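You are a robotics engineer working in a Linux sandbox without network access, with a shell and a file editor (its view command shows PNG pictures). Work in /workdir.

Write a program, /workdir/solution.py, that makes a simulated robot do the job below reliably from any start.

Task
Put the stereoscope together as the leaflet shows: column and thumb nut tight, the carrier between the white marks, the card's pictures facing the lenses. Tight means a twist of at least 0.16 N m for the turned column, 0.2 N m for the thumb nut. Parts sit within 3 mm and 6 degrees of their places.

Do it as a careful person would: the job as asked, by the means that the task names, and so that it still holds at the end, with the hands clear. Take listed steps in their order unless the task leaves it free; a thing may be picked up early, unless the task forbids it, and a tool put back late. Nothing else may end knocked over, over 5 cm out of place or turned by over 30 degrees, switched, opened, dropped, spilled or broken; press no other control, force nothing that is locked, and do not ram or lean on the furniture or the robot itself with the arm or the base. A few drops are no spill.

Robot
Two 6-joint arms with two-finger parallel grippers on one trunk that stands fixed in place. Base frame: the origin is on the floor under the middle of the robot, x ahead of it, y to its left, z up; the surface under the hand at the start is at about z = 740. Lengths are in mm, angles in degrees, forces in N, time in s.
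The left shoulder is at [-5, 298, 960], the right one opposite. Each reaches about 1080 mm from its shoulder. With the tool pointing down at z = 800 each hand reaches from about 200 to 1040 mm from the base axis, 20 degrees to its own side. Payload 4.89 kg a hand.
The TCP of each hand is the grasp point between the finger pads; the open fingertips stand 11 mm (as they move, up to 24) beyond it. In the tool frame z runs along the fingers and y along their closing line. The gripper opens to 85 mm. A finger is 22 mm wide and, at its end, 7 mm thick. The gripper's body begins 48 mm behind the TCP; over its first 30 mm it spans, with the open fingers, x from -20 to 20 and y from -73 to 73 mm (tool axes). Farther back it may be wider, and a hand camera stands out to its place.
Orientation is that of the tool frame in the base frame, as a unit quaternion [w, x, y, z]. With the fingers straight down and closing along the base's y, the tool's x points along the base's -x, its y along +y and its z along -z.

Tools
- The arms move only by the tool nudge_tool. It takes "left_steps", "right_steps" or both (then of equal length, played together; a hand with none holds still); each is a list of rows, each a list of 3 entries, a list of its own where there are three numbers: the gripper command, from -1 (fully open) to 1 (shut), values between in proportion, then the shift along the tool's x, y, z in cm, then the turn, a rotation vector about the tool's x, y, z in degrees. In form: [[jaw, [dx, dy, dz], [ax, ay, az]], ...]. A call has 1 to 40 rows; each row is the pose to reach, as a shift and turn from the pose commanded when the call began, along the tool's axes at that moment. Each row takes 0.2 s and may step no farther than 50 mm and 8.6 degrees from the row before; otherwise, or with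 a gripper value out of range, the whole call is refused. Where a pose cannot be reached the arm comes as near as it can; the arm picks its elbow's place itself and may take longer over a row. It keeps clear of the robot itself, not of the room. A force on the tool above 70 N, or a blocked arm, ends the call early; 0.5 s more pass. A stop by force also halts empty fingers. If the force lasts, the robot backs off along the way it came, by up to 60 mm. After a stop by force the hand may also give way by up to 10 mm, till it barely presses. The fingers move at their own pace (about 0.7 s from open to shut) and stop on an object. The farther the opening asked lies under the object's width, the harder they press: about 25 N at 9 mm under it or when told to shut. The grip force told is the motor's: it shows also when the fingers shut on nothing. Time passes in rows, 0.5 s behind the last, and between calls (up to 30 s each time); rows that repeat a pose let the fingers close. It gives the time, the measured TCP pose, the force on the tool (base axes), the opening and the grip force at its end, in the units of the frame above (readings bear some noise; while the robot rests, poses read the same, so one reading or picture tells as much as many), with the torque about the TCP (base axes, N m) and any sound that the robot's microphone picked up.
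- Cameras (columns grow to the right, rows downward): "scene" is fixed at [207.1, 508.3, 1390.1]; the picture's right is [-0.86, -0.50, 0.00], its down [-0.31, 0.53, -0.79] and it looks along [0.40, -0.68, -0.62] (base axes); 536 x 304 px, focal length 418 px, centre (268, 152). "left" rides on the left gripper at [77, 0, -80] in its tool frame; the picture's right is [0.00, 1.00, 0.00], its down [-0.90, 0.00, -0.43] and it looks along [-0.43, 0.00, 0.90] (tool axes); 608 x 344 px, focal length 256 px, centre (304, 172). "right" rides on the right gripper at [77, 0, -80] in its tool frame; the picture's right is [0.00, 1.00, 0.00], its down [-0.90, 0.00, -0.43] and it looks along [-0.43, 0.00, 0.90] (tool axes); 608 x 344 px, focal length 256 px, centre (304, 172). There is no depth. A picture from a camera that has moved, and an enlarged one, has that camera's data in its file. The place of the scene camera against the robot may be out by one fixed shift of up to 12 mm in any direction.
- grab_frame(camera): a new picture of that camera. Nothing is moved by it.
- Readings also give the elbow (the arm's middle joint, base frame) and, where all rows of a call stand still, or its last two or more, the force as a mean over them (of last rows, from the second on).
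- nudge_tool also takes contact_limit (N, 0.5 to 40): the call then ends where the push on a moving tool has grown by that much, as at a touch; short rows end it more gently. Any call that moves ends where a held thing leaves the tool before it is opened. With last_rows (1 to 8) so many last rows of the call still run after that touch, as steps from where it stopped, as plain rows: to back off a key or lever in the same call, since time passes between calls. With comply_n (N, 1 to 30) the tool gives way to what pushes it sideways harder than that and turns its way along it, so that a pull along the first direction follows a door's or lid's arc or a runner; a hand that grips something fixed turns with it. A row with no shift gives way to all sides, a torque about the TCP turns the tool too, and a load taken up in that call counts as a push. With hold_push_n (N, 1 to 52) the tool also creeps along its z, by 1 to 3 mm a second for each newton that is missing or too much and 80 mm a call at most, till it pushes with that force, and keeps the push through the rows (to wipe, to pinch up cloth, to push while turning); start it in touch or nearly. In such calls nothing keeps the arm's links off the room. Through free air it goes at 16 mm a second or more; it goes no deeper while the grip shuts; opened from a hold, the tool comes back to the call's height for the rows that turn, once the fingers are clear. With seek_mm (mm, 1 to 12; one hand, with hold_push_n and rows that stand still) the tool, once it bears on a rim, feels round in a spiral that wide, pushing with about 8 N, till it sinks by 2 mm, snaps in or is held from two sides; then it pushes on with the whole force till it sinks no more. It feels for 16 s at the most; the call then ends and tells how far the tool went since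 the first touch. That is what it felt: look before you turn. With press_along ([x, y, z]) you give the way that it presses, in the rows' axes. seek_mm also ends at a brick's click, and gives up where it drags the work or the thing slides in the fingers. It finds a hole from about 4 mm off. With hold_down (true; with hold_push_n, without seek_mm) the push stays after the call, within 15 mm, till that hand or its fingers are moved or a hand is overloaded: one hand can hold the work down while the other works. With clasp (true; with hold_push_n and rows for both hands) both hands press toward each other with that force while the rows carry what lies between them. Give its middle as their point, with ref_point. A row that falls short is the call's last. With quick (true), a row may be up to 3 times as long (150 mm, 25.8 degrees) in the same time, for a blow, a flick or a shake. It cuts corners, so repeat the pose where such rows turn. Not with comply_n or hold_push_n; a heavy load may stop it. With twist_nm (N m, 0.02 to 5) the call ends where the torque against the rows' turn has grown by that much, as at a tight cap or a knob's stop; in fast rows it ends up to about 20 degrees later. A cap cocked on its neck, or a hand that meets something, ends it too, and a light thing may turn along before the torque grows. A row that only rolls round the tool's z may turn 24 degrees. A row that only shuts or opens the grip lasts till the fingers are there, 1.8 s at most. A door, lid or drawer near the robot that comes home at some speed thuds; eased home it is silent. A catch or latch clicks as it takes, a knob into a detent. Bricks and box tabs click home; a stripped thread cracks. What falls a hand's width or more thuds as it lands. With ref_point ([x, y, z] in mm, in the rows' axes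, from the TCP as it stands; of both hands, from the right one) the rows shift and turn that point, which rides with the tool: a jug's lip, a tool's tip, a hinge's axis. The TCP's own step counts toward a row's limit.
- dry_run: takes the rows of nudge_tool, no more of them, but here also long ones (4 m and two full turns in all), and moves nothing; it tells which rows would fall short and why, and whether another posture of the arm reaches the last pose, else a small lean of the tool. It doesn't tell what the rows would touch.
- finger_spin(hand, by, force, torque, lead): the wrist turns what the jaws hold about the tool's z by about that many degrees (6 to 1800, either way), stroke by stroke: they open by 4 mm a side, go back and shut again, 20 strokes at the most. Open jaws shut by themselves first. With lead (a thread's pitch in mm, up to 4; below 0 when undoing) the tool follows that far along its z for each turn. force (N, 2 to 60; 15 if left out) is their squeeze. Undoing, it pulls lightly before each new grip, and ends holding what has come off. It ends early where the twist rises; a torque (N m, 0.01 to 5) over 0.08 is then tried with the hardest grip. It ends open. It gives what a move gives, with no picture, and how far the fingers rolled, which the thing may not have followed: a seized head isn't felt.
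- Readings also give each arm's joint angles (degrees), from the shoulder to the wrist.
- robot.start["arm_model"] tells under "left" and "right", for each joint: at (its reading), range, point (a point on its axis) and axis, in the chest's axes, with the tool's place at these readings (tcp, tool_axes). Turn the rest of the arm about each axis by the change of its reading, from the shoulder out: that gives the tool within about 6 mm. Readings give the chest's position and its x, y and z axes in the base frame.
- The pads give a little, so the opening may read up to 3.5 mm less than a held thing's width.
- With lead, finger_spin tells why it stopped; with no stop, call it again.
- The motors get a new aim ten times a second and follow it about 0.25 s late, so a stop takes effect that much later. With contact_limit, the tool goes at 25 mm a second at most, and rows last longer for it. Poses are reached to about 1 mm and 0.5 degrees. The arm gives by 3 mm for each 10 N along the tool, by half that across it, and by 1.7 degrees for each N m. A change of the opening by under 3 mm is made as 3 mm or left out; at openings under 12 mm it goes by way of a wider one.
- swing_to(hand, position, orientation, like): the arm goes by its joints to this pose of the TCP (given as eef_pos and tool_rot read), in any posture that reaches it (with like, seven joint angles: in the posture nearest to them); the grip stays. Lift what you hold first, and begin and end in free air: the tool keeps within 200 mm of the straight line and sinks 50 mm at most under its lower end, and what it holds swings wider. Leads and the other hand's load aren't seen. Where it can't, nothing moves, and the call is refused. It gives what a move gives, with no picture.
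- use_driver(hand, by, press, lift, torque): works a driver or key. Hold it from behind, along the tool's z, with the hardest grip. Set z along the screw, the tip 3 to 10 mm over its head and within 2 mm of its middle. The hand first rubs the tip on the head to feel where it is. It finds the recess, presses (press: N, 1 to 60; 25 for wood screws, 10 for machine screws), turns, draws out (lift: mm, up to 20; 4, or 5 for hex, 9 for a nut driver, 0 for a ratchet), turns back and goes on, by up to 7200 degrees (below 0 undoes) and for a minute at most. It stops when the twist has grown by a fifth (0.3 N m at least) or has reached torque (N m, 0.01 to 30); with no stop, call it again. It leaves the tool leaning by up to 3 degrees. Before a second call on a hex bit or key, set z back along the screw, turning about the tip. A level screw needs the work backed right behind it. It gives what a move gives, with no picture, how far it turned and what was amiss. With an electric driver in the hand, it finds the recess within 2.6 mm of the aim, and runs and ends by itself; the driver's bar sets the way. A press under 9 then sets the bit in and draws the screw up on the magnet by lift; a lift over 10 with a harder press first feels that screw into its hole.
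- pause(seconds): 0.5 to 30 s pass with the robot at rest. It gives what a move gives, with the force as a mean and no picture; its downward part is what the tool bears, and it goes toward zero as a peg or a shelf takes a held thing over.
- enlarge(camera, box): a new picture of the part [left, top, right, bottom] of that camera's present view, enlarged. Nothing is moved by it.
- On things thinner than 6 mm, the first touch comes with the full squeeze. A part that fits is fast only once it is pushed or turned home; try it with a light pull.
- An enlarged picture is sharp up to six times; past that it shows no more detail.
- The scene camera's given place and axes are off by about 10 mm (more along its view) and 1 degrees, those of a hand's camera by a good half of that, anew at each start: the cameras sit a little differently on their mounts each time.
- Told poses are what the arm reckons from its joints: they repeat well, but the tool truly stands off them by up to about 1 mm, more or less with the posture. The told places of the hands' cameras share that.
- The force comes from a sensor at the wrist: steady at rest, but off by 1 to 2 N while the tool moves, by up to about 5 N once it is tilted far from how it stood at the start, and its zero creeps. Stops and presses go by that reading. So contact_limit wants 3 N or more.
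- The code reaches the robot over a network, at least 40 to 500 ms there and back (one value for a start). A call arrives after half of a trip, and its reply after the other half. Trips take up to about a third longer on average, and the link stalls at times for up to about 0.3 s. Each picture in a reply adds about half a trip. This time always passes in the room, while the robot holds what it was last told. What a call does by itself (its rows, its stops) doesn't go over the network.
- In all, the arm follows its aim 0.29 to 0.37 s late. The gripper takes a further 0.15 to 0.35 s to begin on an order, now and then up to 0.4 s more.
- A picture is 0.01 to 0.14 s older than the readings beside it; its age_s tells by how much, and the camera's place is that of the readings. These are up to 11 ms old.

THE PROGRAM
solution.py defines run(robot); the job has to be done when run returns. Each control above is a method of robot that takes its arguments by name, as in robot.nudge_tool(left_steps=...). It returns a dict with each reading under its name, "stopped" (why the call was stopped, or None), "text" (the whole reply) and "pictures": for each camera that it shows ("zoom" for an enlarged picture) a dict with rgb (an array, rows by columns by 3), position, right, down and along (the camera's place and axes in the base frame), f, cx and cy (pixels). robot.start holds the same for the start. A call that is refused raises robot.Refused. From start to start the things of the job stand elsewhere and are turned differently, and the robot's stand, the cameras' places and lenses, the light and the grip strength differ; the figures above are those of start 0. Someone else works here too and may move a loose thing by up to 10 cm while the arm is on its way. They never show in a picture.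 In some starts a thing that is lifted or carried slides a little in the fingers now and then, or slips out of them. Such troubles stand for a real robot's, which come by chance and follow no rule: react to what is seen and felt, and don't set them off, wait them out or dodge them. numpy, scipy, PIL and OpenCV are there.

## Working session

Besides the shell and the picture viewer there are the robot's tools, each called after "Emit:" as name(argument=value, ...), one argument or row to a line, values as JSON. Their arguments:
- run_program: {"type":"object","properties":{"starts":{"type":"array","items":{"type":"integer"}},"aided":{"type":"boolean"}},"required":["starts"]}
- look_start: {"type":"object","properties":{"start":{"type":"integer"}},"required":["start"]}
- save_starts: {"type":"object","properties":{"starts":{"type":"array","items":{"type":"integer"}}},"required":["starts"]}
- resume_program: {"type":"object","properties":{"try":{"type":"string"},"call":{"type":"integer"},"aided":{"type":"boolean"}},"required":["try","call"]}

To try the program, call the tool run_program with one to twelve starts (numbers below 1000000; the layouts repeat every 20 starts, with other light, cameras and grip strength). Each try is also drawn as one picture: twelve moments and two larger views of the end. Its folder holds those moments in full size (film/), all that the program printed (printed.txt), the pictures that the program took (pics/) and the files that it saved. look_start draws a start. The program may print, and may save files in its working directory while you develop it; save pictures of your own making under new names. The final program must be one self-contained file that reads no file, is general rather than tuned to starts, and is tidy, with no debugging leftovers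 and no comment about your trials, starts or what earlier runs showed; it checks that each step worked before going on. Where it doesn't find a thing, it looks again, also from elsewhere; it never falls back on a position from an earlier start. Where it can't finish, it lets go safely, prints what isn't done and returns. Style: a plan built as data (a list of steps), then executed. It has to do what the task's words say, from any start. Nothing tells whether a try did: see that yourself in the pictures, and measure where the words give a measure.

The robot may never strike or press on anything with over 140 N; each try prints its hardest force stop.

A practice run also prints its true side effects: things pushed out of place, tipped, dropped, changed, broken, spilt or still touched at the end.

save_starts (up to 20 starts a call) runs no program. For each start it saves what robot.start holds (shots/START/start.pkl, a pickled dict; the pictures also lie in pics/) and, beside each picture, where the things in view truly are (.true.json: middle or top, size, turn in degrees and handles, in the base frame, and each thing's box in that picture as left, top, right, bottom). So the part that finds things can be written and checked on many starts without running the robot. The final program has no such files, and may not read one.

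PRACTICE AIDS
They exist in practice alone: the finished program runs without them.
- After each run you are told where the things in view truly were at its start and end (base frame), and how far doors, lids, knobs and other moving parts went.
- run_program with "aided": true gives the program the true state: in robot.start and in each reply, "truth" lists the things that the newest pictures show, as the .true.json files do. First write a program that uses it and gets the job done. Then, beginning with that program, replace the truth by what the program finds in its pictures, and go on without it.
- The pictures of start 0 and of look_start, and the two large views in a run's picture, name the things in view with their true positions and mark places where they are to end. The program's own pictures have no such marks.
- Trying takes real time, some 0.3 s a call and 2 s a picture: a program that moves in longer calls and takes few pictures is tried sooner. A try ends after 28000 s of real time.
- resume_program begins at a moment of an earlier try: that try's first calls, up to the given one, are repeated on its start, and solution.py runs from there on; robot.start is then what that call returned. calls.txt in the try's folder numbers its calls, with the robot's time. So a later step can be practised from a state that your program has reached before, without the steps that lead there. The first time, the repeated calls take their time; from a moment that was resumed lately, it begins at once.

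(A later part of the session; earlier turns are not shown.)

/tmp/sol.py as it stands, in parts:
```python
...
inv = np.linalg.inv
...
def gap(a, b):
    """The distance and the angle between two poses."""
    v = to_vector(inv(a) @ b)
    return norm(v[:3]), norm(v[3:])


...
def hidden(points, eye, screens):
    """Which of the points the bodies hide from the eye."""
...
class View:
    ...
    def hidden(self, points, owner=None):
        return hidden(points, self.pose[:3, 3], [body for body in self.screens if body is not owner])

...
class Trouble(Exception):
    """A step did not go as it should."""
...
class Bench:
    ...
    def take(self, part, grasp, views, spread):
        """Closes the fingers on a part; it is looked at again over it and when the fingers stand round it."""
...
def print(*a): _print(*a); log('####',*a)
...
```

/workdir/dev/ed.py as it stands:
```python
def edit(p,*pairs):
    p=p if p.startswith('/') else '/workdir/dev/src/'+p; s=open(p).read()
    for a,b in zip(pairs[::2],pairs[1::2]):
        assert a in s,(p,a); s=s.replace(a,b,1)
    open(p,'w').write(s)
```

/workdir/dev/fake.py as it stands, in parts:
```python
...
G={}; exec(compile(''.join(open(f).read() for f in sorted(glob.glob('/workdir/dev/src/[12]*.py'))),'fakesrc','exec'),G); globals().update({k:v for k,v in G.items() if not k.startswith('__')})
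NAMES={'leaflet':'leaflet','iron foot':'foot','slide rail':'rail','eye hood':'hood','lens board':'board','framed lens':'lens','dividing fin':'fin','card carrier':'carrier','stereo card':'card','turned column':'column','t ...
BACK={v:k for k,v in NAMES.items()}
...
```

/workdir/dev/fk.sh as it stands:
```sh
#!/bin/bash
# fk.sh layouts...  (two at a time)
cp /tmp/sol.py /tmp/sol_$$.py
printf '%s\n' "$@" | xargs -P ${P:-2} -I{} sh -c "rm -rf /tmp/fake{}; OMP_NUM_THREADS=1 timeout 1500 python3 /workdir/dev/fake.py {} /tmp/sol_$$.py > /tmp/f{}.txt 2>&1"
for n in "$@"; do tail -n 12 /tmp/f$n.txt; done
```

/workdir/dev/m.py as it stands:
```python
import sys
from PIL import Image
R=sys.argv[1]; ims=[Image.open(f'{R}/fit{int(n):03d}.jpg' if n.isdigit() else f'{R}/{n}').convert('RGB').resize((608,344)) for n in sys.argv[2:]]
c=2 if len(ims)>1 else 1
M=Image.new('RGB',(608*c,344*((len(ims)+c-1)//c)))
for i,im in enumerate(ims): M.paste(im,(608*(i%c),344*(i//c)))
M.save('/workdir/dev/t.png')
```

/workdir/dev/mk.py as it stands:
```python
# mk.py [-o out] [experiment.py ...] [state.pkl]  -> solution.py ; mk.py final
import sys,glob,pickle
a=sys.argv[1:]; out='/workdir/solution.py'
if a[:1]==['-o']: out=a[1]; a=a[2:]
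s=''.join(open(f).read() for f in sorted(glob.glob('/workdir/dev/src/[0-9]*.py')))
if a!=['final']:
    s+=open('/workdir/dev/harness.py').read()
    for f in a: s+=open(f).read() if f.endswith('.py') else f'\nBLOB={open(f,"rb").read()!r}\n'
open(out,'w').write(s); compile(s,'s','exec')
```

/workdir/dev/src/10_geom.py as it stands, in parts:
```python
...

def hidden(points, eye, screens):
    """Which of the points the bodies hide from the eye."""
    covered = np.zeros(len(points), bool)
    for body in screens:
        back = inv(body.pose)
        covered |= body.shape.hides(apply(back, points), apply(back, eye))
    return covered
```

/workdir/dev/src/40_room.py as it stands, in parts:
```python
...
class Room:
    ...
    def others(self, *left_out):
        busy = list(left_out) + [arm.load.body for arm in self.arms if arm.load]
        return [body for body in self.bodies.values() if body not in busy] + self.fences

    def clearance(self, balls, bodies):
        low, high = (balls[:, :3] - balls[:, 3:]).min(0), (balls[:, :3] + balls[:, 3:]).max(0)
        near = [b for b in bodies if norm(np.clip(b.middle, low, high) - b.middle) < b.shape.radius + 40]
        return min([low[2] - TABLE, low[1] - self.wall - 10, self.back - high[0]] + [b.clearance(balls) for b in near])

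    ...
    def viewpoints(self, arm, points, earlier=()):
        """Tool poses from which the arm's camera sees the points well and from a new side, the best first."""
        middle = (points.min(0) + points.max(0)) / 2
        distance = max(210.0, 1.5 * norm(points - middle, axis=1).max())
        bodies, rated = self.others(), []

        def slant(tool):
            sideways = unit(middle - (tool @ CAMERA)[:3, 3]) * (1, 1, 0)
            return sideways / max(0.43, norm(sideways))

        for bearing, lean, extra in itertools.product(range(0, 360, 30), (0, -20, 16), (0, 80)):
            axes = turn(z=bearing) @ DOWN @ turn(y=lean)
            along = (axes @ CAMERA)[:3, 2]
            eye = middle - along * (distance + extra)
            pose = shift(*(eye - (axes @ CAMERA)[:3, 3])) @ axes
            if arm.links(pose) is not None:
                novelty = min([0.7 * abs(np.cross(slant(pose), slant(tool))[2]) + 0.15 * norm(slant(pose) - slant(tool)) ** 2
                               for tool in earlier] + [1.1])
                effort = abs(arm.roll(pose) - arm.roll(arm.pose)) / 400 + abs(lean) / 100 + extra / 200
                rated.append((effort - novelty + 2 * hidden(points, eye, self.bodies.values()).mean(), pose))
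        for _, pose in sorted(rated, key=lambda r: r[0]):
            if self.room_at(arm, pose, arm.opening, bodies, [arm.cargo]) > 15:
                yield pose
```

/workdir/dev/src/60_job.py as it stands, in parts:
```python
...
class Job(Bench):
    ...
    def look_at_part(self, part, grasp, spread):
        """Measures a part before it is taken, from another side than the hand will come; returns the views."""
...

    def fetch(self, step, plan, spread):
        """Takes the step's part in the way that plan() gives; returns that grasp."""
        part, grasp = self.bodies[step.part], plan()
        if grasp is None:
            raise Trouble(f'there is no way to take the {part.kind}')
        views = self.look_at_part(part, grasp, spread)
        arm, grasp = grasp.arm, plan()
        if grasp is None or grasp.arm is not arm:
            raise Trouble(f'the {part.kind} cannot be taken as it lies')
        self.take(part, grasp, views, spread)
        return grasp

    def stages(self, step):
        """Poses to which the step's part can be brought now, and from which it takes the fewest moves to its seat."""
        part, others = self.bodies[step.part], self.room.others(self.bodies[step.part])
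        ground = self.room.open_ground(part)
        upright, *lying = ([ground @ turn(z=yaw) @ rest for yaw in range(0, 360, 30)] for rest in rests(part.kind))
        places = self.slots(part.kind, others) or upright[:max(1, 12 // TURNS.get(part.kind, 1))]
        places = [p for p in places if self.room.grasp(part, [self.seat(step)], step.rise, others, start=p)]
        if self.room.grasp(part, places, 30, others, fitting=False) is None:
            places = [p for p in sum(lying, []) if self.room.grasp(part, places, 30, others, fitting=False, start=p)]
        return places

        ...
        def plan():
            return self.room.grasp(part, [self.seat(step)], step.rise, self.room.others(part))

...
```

```bash
cd /workdir; python3 - <<'E'
import json,glob
for n in range(20):
    try: T=json.load(open(f'dev/truth{n}.json'))
    except: continue
    print(n,[(t['name'][:6],t['yaw'],[round(c) for c in t['centre'][:2]]) for t in T if t['name'] in('stereo card','slotted holder','iron foot')])
exec(open('dev/ed.py').read())
edit('40_room.py','''        bodies, rated = self.others(), []
''','''        bodies, rated = self.others(), []
        screens = [body for body in self.bodies.values() if body.clearance(np.c_[points[::5], 0 * points[::5, 0]]) > 1.2]
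''',"hidden(points, eye, self.bodies.values())","hidden(points, eye, screens)")
E
ls runs/023_start41/pics | head -30; grep -n "card" runs/023_start41/log.txt | cut -c1-180 | head -20
```

```text
0 [('iron f', -17.0, [546, -131]), ('stereo', -4.0, [702, -400]), ('slotte', -94.0, [667, -398])]
1 [('iron f', -26.0, [572, -172]), ('stereo', -11.0, [797, -457]), ('slotte', -101.0, [763, -450])]
2 [('iron f', 157.0, [747, -136]), ('stereo', 12.0, [829, -401]), ('slotte', -78.0, [795, -408])]
3 [('iron f', -173.0, [620, -138]), ('stereo', -5.0, [716, -392]), ('slotte', -95.0, [681, -389])]
4 [('iron f', 177.0, [608, -160]), ('stereo', -4.0, [763, -470]), ('slotte', -94.0, [728, -467])]
5 [('iron f', 96.0, [697, -358]), ('stereo', -7.0, [732, -551]), ('slotte', -97.0, [697, -547])]
6 [('iron f', -156.0, [748, -240]), ('stereo', 4.0, [847, -510]), ('slotte', -86.0, [812, -512])]
7 [('iron f', 63.0, [467, -174]), ('stereo', -3.0, [725, -445]), ('slotte', -93.0, [690, -443])]
8 [('iron f', 48.0, [787, -195]), ('stereo', -20.0, [792, -439]), ('slotte', -110.0, [759, -427])]
9 [('iron f', -37.0, [579, -132]), ('stereo', 3.0, [791, -352]), ('slotte', -87.0, [756, -354])]
10 [('iron f', -177.0, [738, -246]), ('stereo', 2.0, [803, -426]), ('slotte', -88.0, [768, -427])]
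11 [('iron f', 5.0, [740, -193]), ('stereo', 7.0, [800, -410]), ('slotte', -83.0, [765, -414])]
12 [('iron f', 145.0, [478, -221]), ('stereo', 10.0, [761, -501]), ('slotte', -80.0, [726, -506])]
13 [('iron f', -32.0, [616, -187]), ('stereo', -6.0, [811, -441]), ('slotte', -96.0, [776, -437])]
14 [('iron f', -106.0, [583, -163]), ('stereo', -17.0, [688, -403]), ('slotte', -107.0, [654, -392])]
15 [('iron f', -111.0, [761, -244]), ('stereo', 3.0, [854, -460]), ('slotte', -87.0, [819, -462])]
16 [('iron f', 44.0, [524, -159]), ('stereo', 0.0, [727, -426]), ('slotte', -90.0, [692, -426])]
18 [('iron f', -4.0, [698, -171]), ('stereo', 1.0, [790, -436]), ('slotte', -89.0, [755, -437])]
19 [('iron f', -103.0, [506, -184]), ('stereo', 10.0, [704, -356]), ('slotte', -80.0, [669, -362])]
000_left.json
000_left.png
000_right.json
000_right.png
000_scene.json
000_scene.png
005_zoom.json
005_zoom.png
007_zoom.json
007_zoom.png
010_right.json
010_right.png
012_right.json
012_right.png
014_right.json
014_right.png
017_right.json
017_right.png
019_right.json
019_right.png
022_right.json
022_right.png
024_right.json
024_right.png
027_right.json
027_right.png
030_zoom.json
030_zoom.png
032_zoom.json
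032_zoom.png
24:  examine card n=8 e=0.81 c=0.76 d=[ 0.2 -0.9 -2.3  0.1  1.8 -0.3] at=[ 793.7 -457.2  741.4] yaw=-11.6 tilt=1.6
293:  examine card n=8 e=0.82 c=0.81 d=[0.1 1.6 1.8 0.5 0.6 0.5] at=[ 795.1 -454.5  744.9] yaw=-10.7 tilt=2.9
324:  examine card n=8 e=0.83 c=0.81 d=[-0.8  0.6  1.1  0.2  0.2  0.2] at=[ 794.4 -453.8  746. ] yaw=-10.5 tilt=3.2
442:===== card t 839.1 call 395
447:  examine#90 card n=1 e=0.85 c=0.47 d=[-1.9 -2.5  0.1  0.4 -0.1 -0.6] at=[ 792.1 -456.   746.2] yaw=-11.1 tilt=3.2
451:  confirm#91 card n=2 0.83 last=0.74 d=[ 0.2  0.1  0.1 -0.  -0.1 -0. ] at=[ 792.3 -455.9  746.3] yaw=-11.1 tilt=3.1
453:  confirm#92 card n=3 0.77 last=0.60 d=[ 0.1 -0.1  0.1 -0.1 -0.1 -0. ] at=[ 792.4 -456.1  746.3] yaw=-11.1 tilt=3.0
458:  grip#93 card share=0.81/0.72 change=[-0.4 -0.3  0.3 -1.4  0.1 -0.2] seen-grip=[ 1.2 -0.3  0.2 -0.8 -0.7  0.4]
461:#### card: the carrier is not where it was
464:  grip#95 card share=0.71/0.72 change=[-1.3  0.8 -0.2  1.   0.8 -0.1] seen-grip=[ 1.2 -0.3  0.2 -0.8 -0.7  0.4]
492:  examine card n=8 e=0.39 c=0.58 d=[ 8.3  3.7 -1.4 -0.8 -3.   0.5] at=[ 798.9 -453.1  744.1] yaw=-11.9 tilt=0.6
493:  examine card n=8 e=0.19 c=0.70 d=[ 0.2  1.7 -0.2 -0.8 -0.2 -0. ] at=[ 599.7 -458.5  744.4] yaw=-47.4 tilt=0.7
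494:  examine card n=8 e=0.35 c=0.82 d=[  -9.5   -4.7    0.7    1.3   -4.9 -176.9] at=[ 560.7 -411.9  745.4] yaw=-44.3 tilt=3.3
495:  examine card n=8 e=0.88 c=0.62 d=[-1.4 -0.6  0.3  0.1  0.6 -0.4] at=[ 886.4 -472.1  742.2] yaw=17.8 tilt=90.6
497:===== card t 939.1 call 442
501:#### card: there is no way to take the card
520:  examine card n=8 e=0.89 c=0.63 d=[-0.3  0.1  0.3 -0.   0.  -0.1] at=[ 886.1 -472.1  742.5] yaw=21.3 tilt=90.7
522:===== card t 989.5 call 465
526:#### card: there is no way to take the card
545:  examine card n=8 e=0.89 c=0.63 d=[-0.1 -0.1 -0.1  0.   0.   0. ] at=[ 886.2 -472.1  742.6] yaw=17.8 tilt=90.7
```

```bash
cd /workdir; python3 dev/m.py runs/023_start41 90 91 92 93 94 95
```

```text
(no output)
```

View /workdir/dev/t.png

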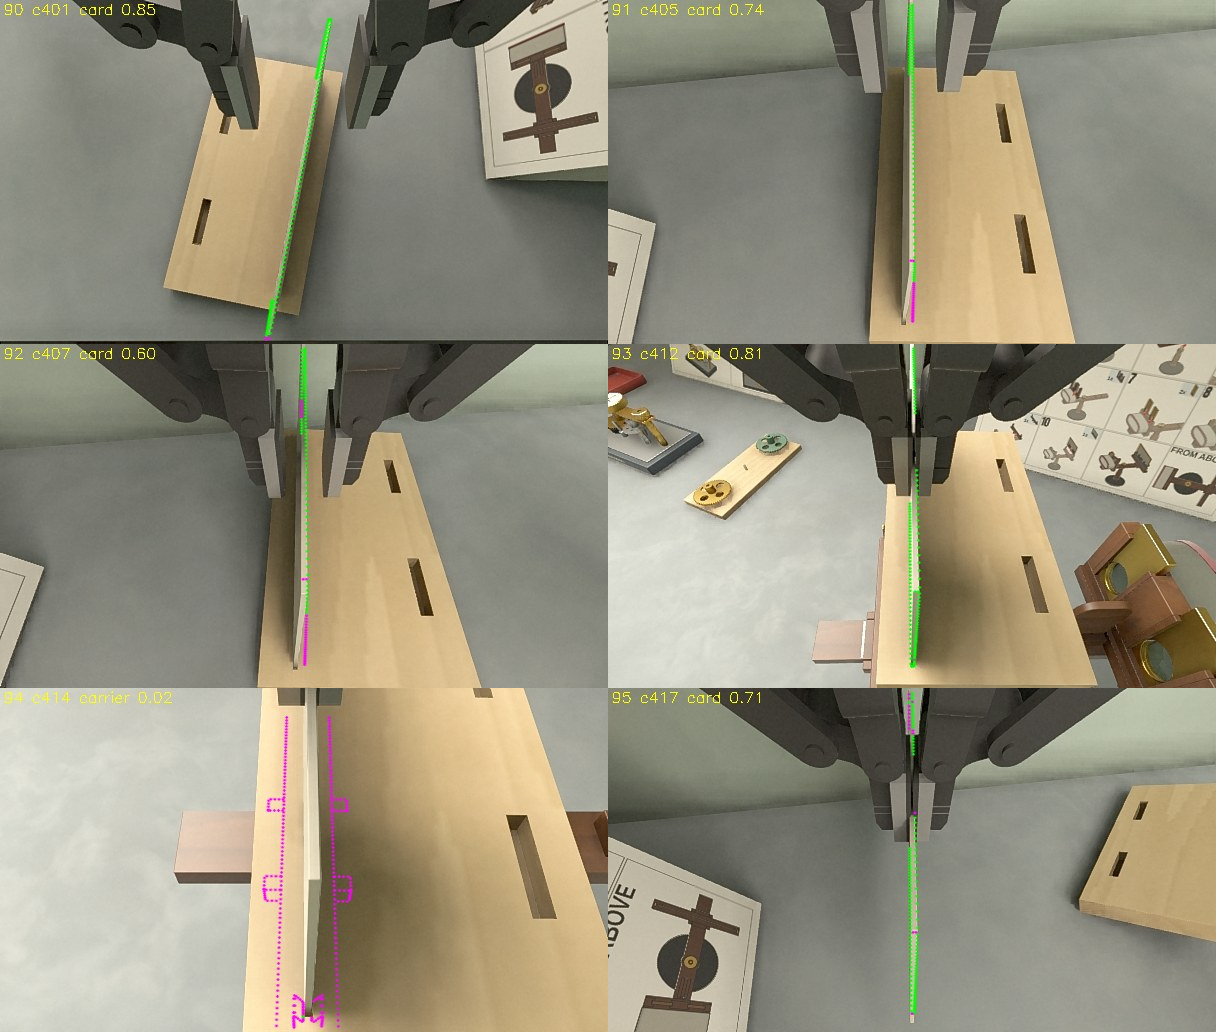

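```bash
cd /workdir; python3 - <<'E'
exec(open('dev/ed.py').read())
s=open('dev/src/60_job.py').read()
i=s.index("    def fetch(self"); j=s.index("    def stages(self")
s=s[:i]+'''    def fetch(self, step, plan, spread):
        """Takes the step's part in the way that plan() gives, planning anew if the part has moved; returns the grasp."""
        part = self.bodies[step.part]
        for _ in range(3):
            grasp, before = plan(), part.pose
            if grasp is None:
                break
            views = self.look_at_part(part, grasp, spread)
            if max(gap(before, part.pose)) < 3.5:
                self.take(part, replace(grasp, start=part.pose @ inv(before) @ grasp.start), views, spread)
                return grasp
        raise Trouble(f'there is no way to take the {part.kind}')

'''+s[j:]
open('dev/src/60_job.py','w').write(s)
E
python3 dev/mk.py -o /tmp/sol.py; time dev/fk.sh 0 5; python3 dev/mk.py
```

```text
FAKE: beyond the joints call 56
The stereoscope is put together.
FAKE END 0 placed 10 sim 778 calls 397 pics 128 cpu 120 ['beyond the joints']
The stereoscope is put together.
FAKE END 5 placed 10 sim 658 calls 335 pics 111 cpu 110 []
real	2m1.480s
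user	3m46.409s
sys	0m0.763s
```

Emit:
run_program(
  starts=[47],
  aided=true,
)

```text
start 47: the program ran to its end; ended at 906 s after 441 calls; force stops 0; side effects: none; picture: runs/027_start47/film.png
truly, at the start (base frame, mm): iron foot middle [467.0, -174.0, 759.0], turned 63.0 degrees; slide rail middle [800.0, -374.0, 751.0], turned 92.0 degrees; eye hood middle [519.0, 59.0, 771.0], turned -134.0 degrees; lens board middle [355.0, -73.0, 777.0], turned 3.0 degrees; framed lens middle [657.0, -397.0, 779.0], turned -3.0 degrees; framed lens middle [652.0, -487.0, 779.0], turned -3.0 degrees; dividing fin middle [531.0, 155.0, 770.0], turned -4.0 degrees; card carrier middle [719.0, -18.0, 769.0], turned 59.0 degrees; stereo card middle [725.0, -446.0, 790.0], turned -3.0 degrees; turned column middle [613.0, -292.0, 756.0], turned -1.0 degrees; thumb nut middle [568.0, -406.0, 747.0], turned -92.0 degrees; slotted holder middle [690.0, -444.0, 748.0], turned -93.0 degrees; new wheel middle [555.0, 325.0, 764.0], turned -90.0 degrees; peg board middle [630.0, 325.0, 752.0], turned -90.0 degrees; corroded wheel middle [705.0, 325.0, 764.0], turned -90.0 degrees
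truly, at the end (base frame, mm): iron foot middle [467.0, -174.0, 759.0], turned 63.0 degrees; slide rail middle [472.0, -164.0, 871.0], turned 70.0 degrees; eye hood middle [427.0, -284.0, 903.0], turned 70.0 degrees; lens board middle [439.0, -254.0, 909.0], turned -111.0 degrees; framed lens middle [411.0, -243.0, 925.0], turned 69.0 degrees; framed lens middle [468.0, -265.0, 925.0], turned 69.0 degrees; dividing fin middle [450.0, -223.0, 902.0], turned 70.0 degrees; card carrier middle [502.0, -80.0, 889.0], turned 70.0 degrees; stereo card middle [503.0, -80.0, 929.0], turned -110.0 degrees; turned column middle [467.0, -174.0, 825.0], turned -42.0 degrees; thumb nut middle [467.0, -174.0, 879.0], turned 70.0 degrees; knurled nut middle [610.0, 502.0, 831.0], turned -90.0 degrees; new wheel middle [555.0, 325.0, 764.0], turned -90.0 degrees; dial bridge middle [610.0, 590.0, 830.0], turned -90.0 degrees
The stereoscope is put together.
```

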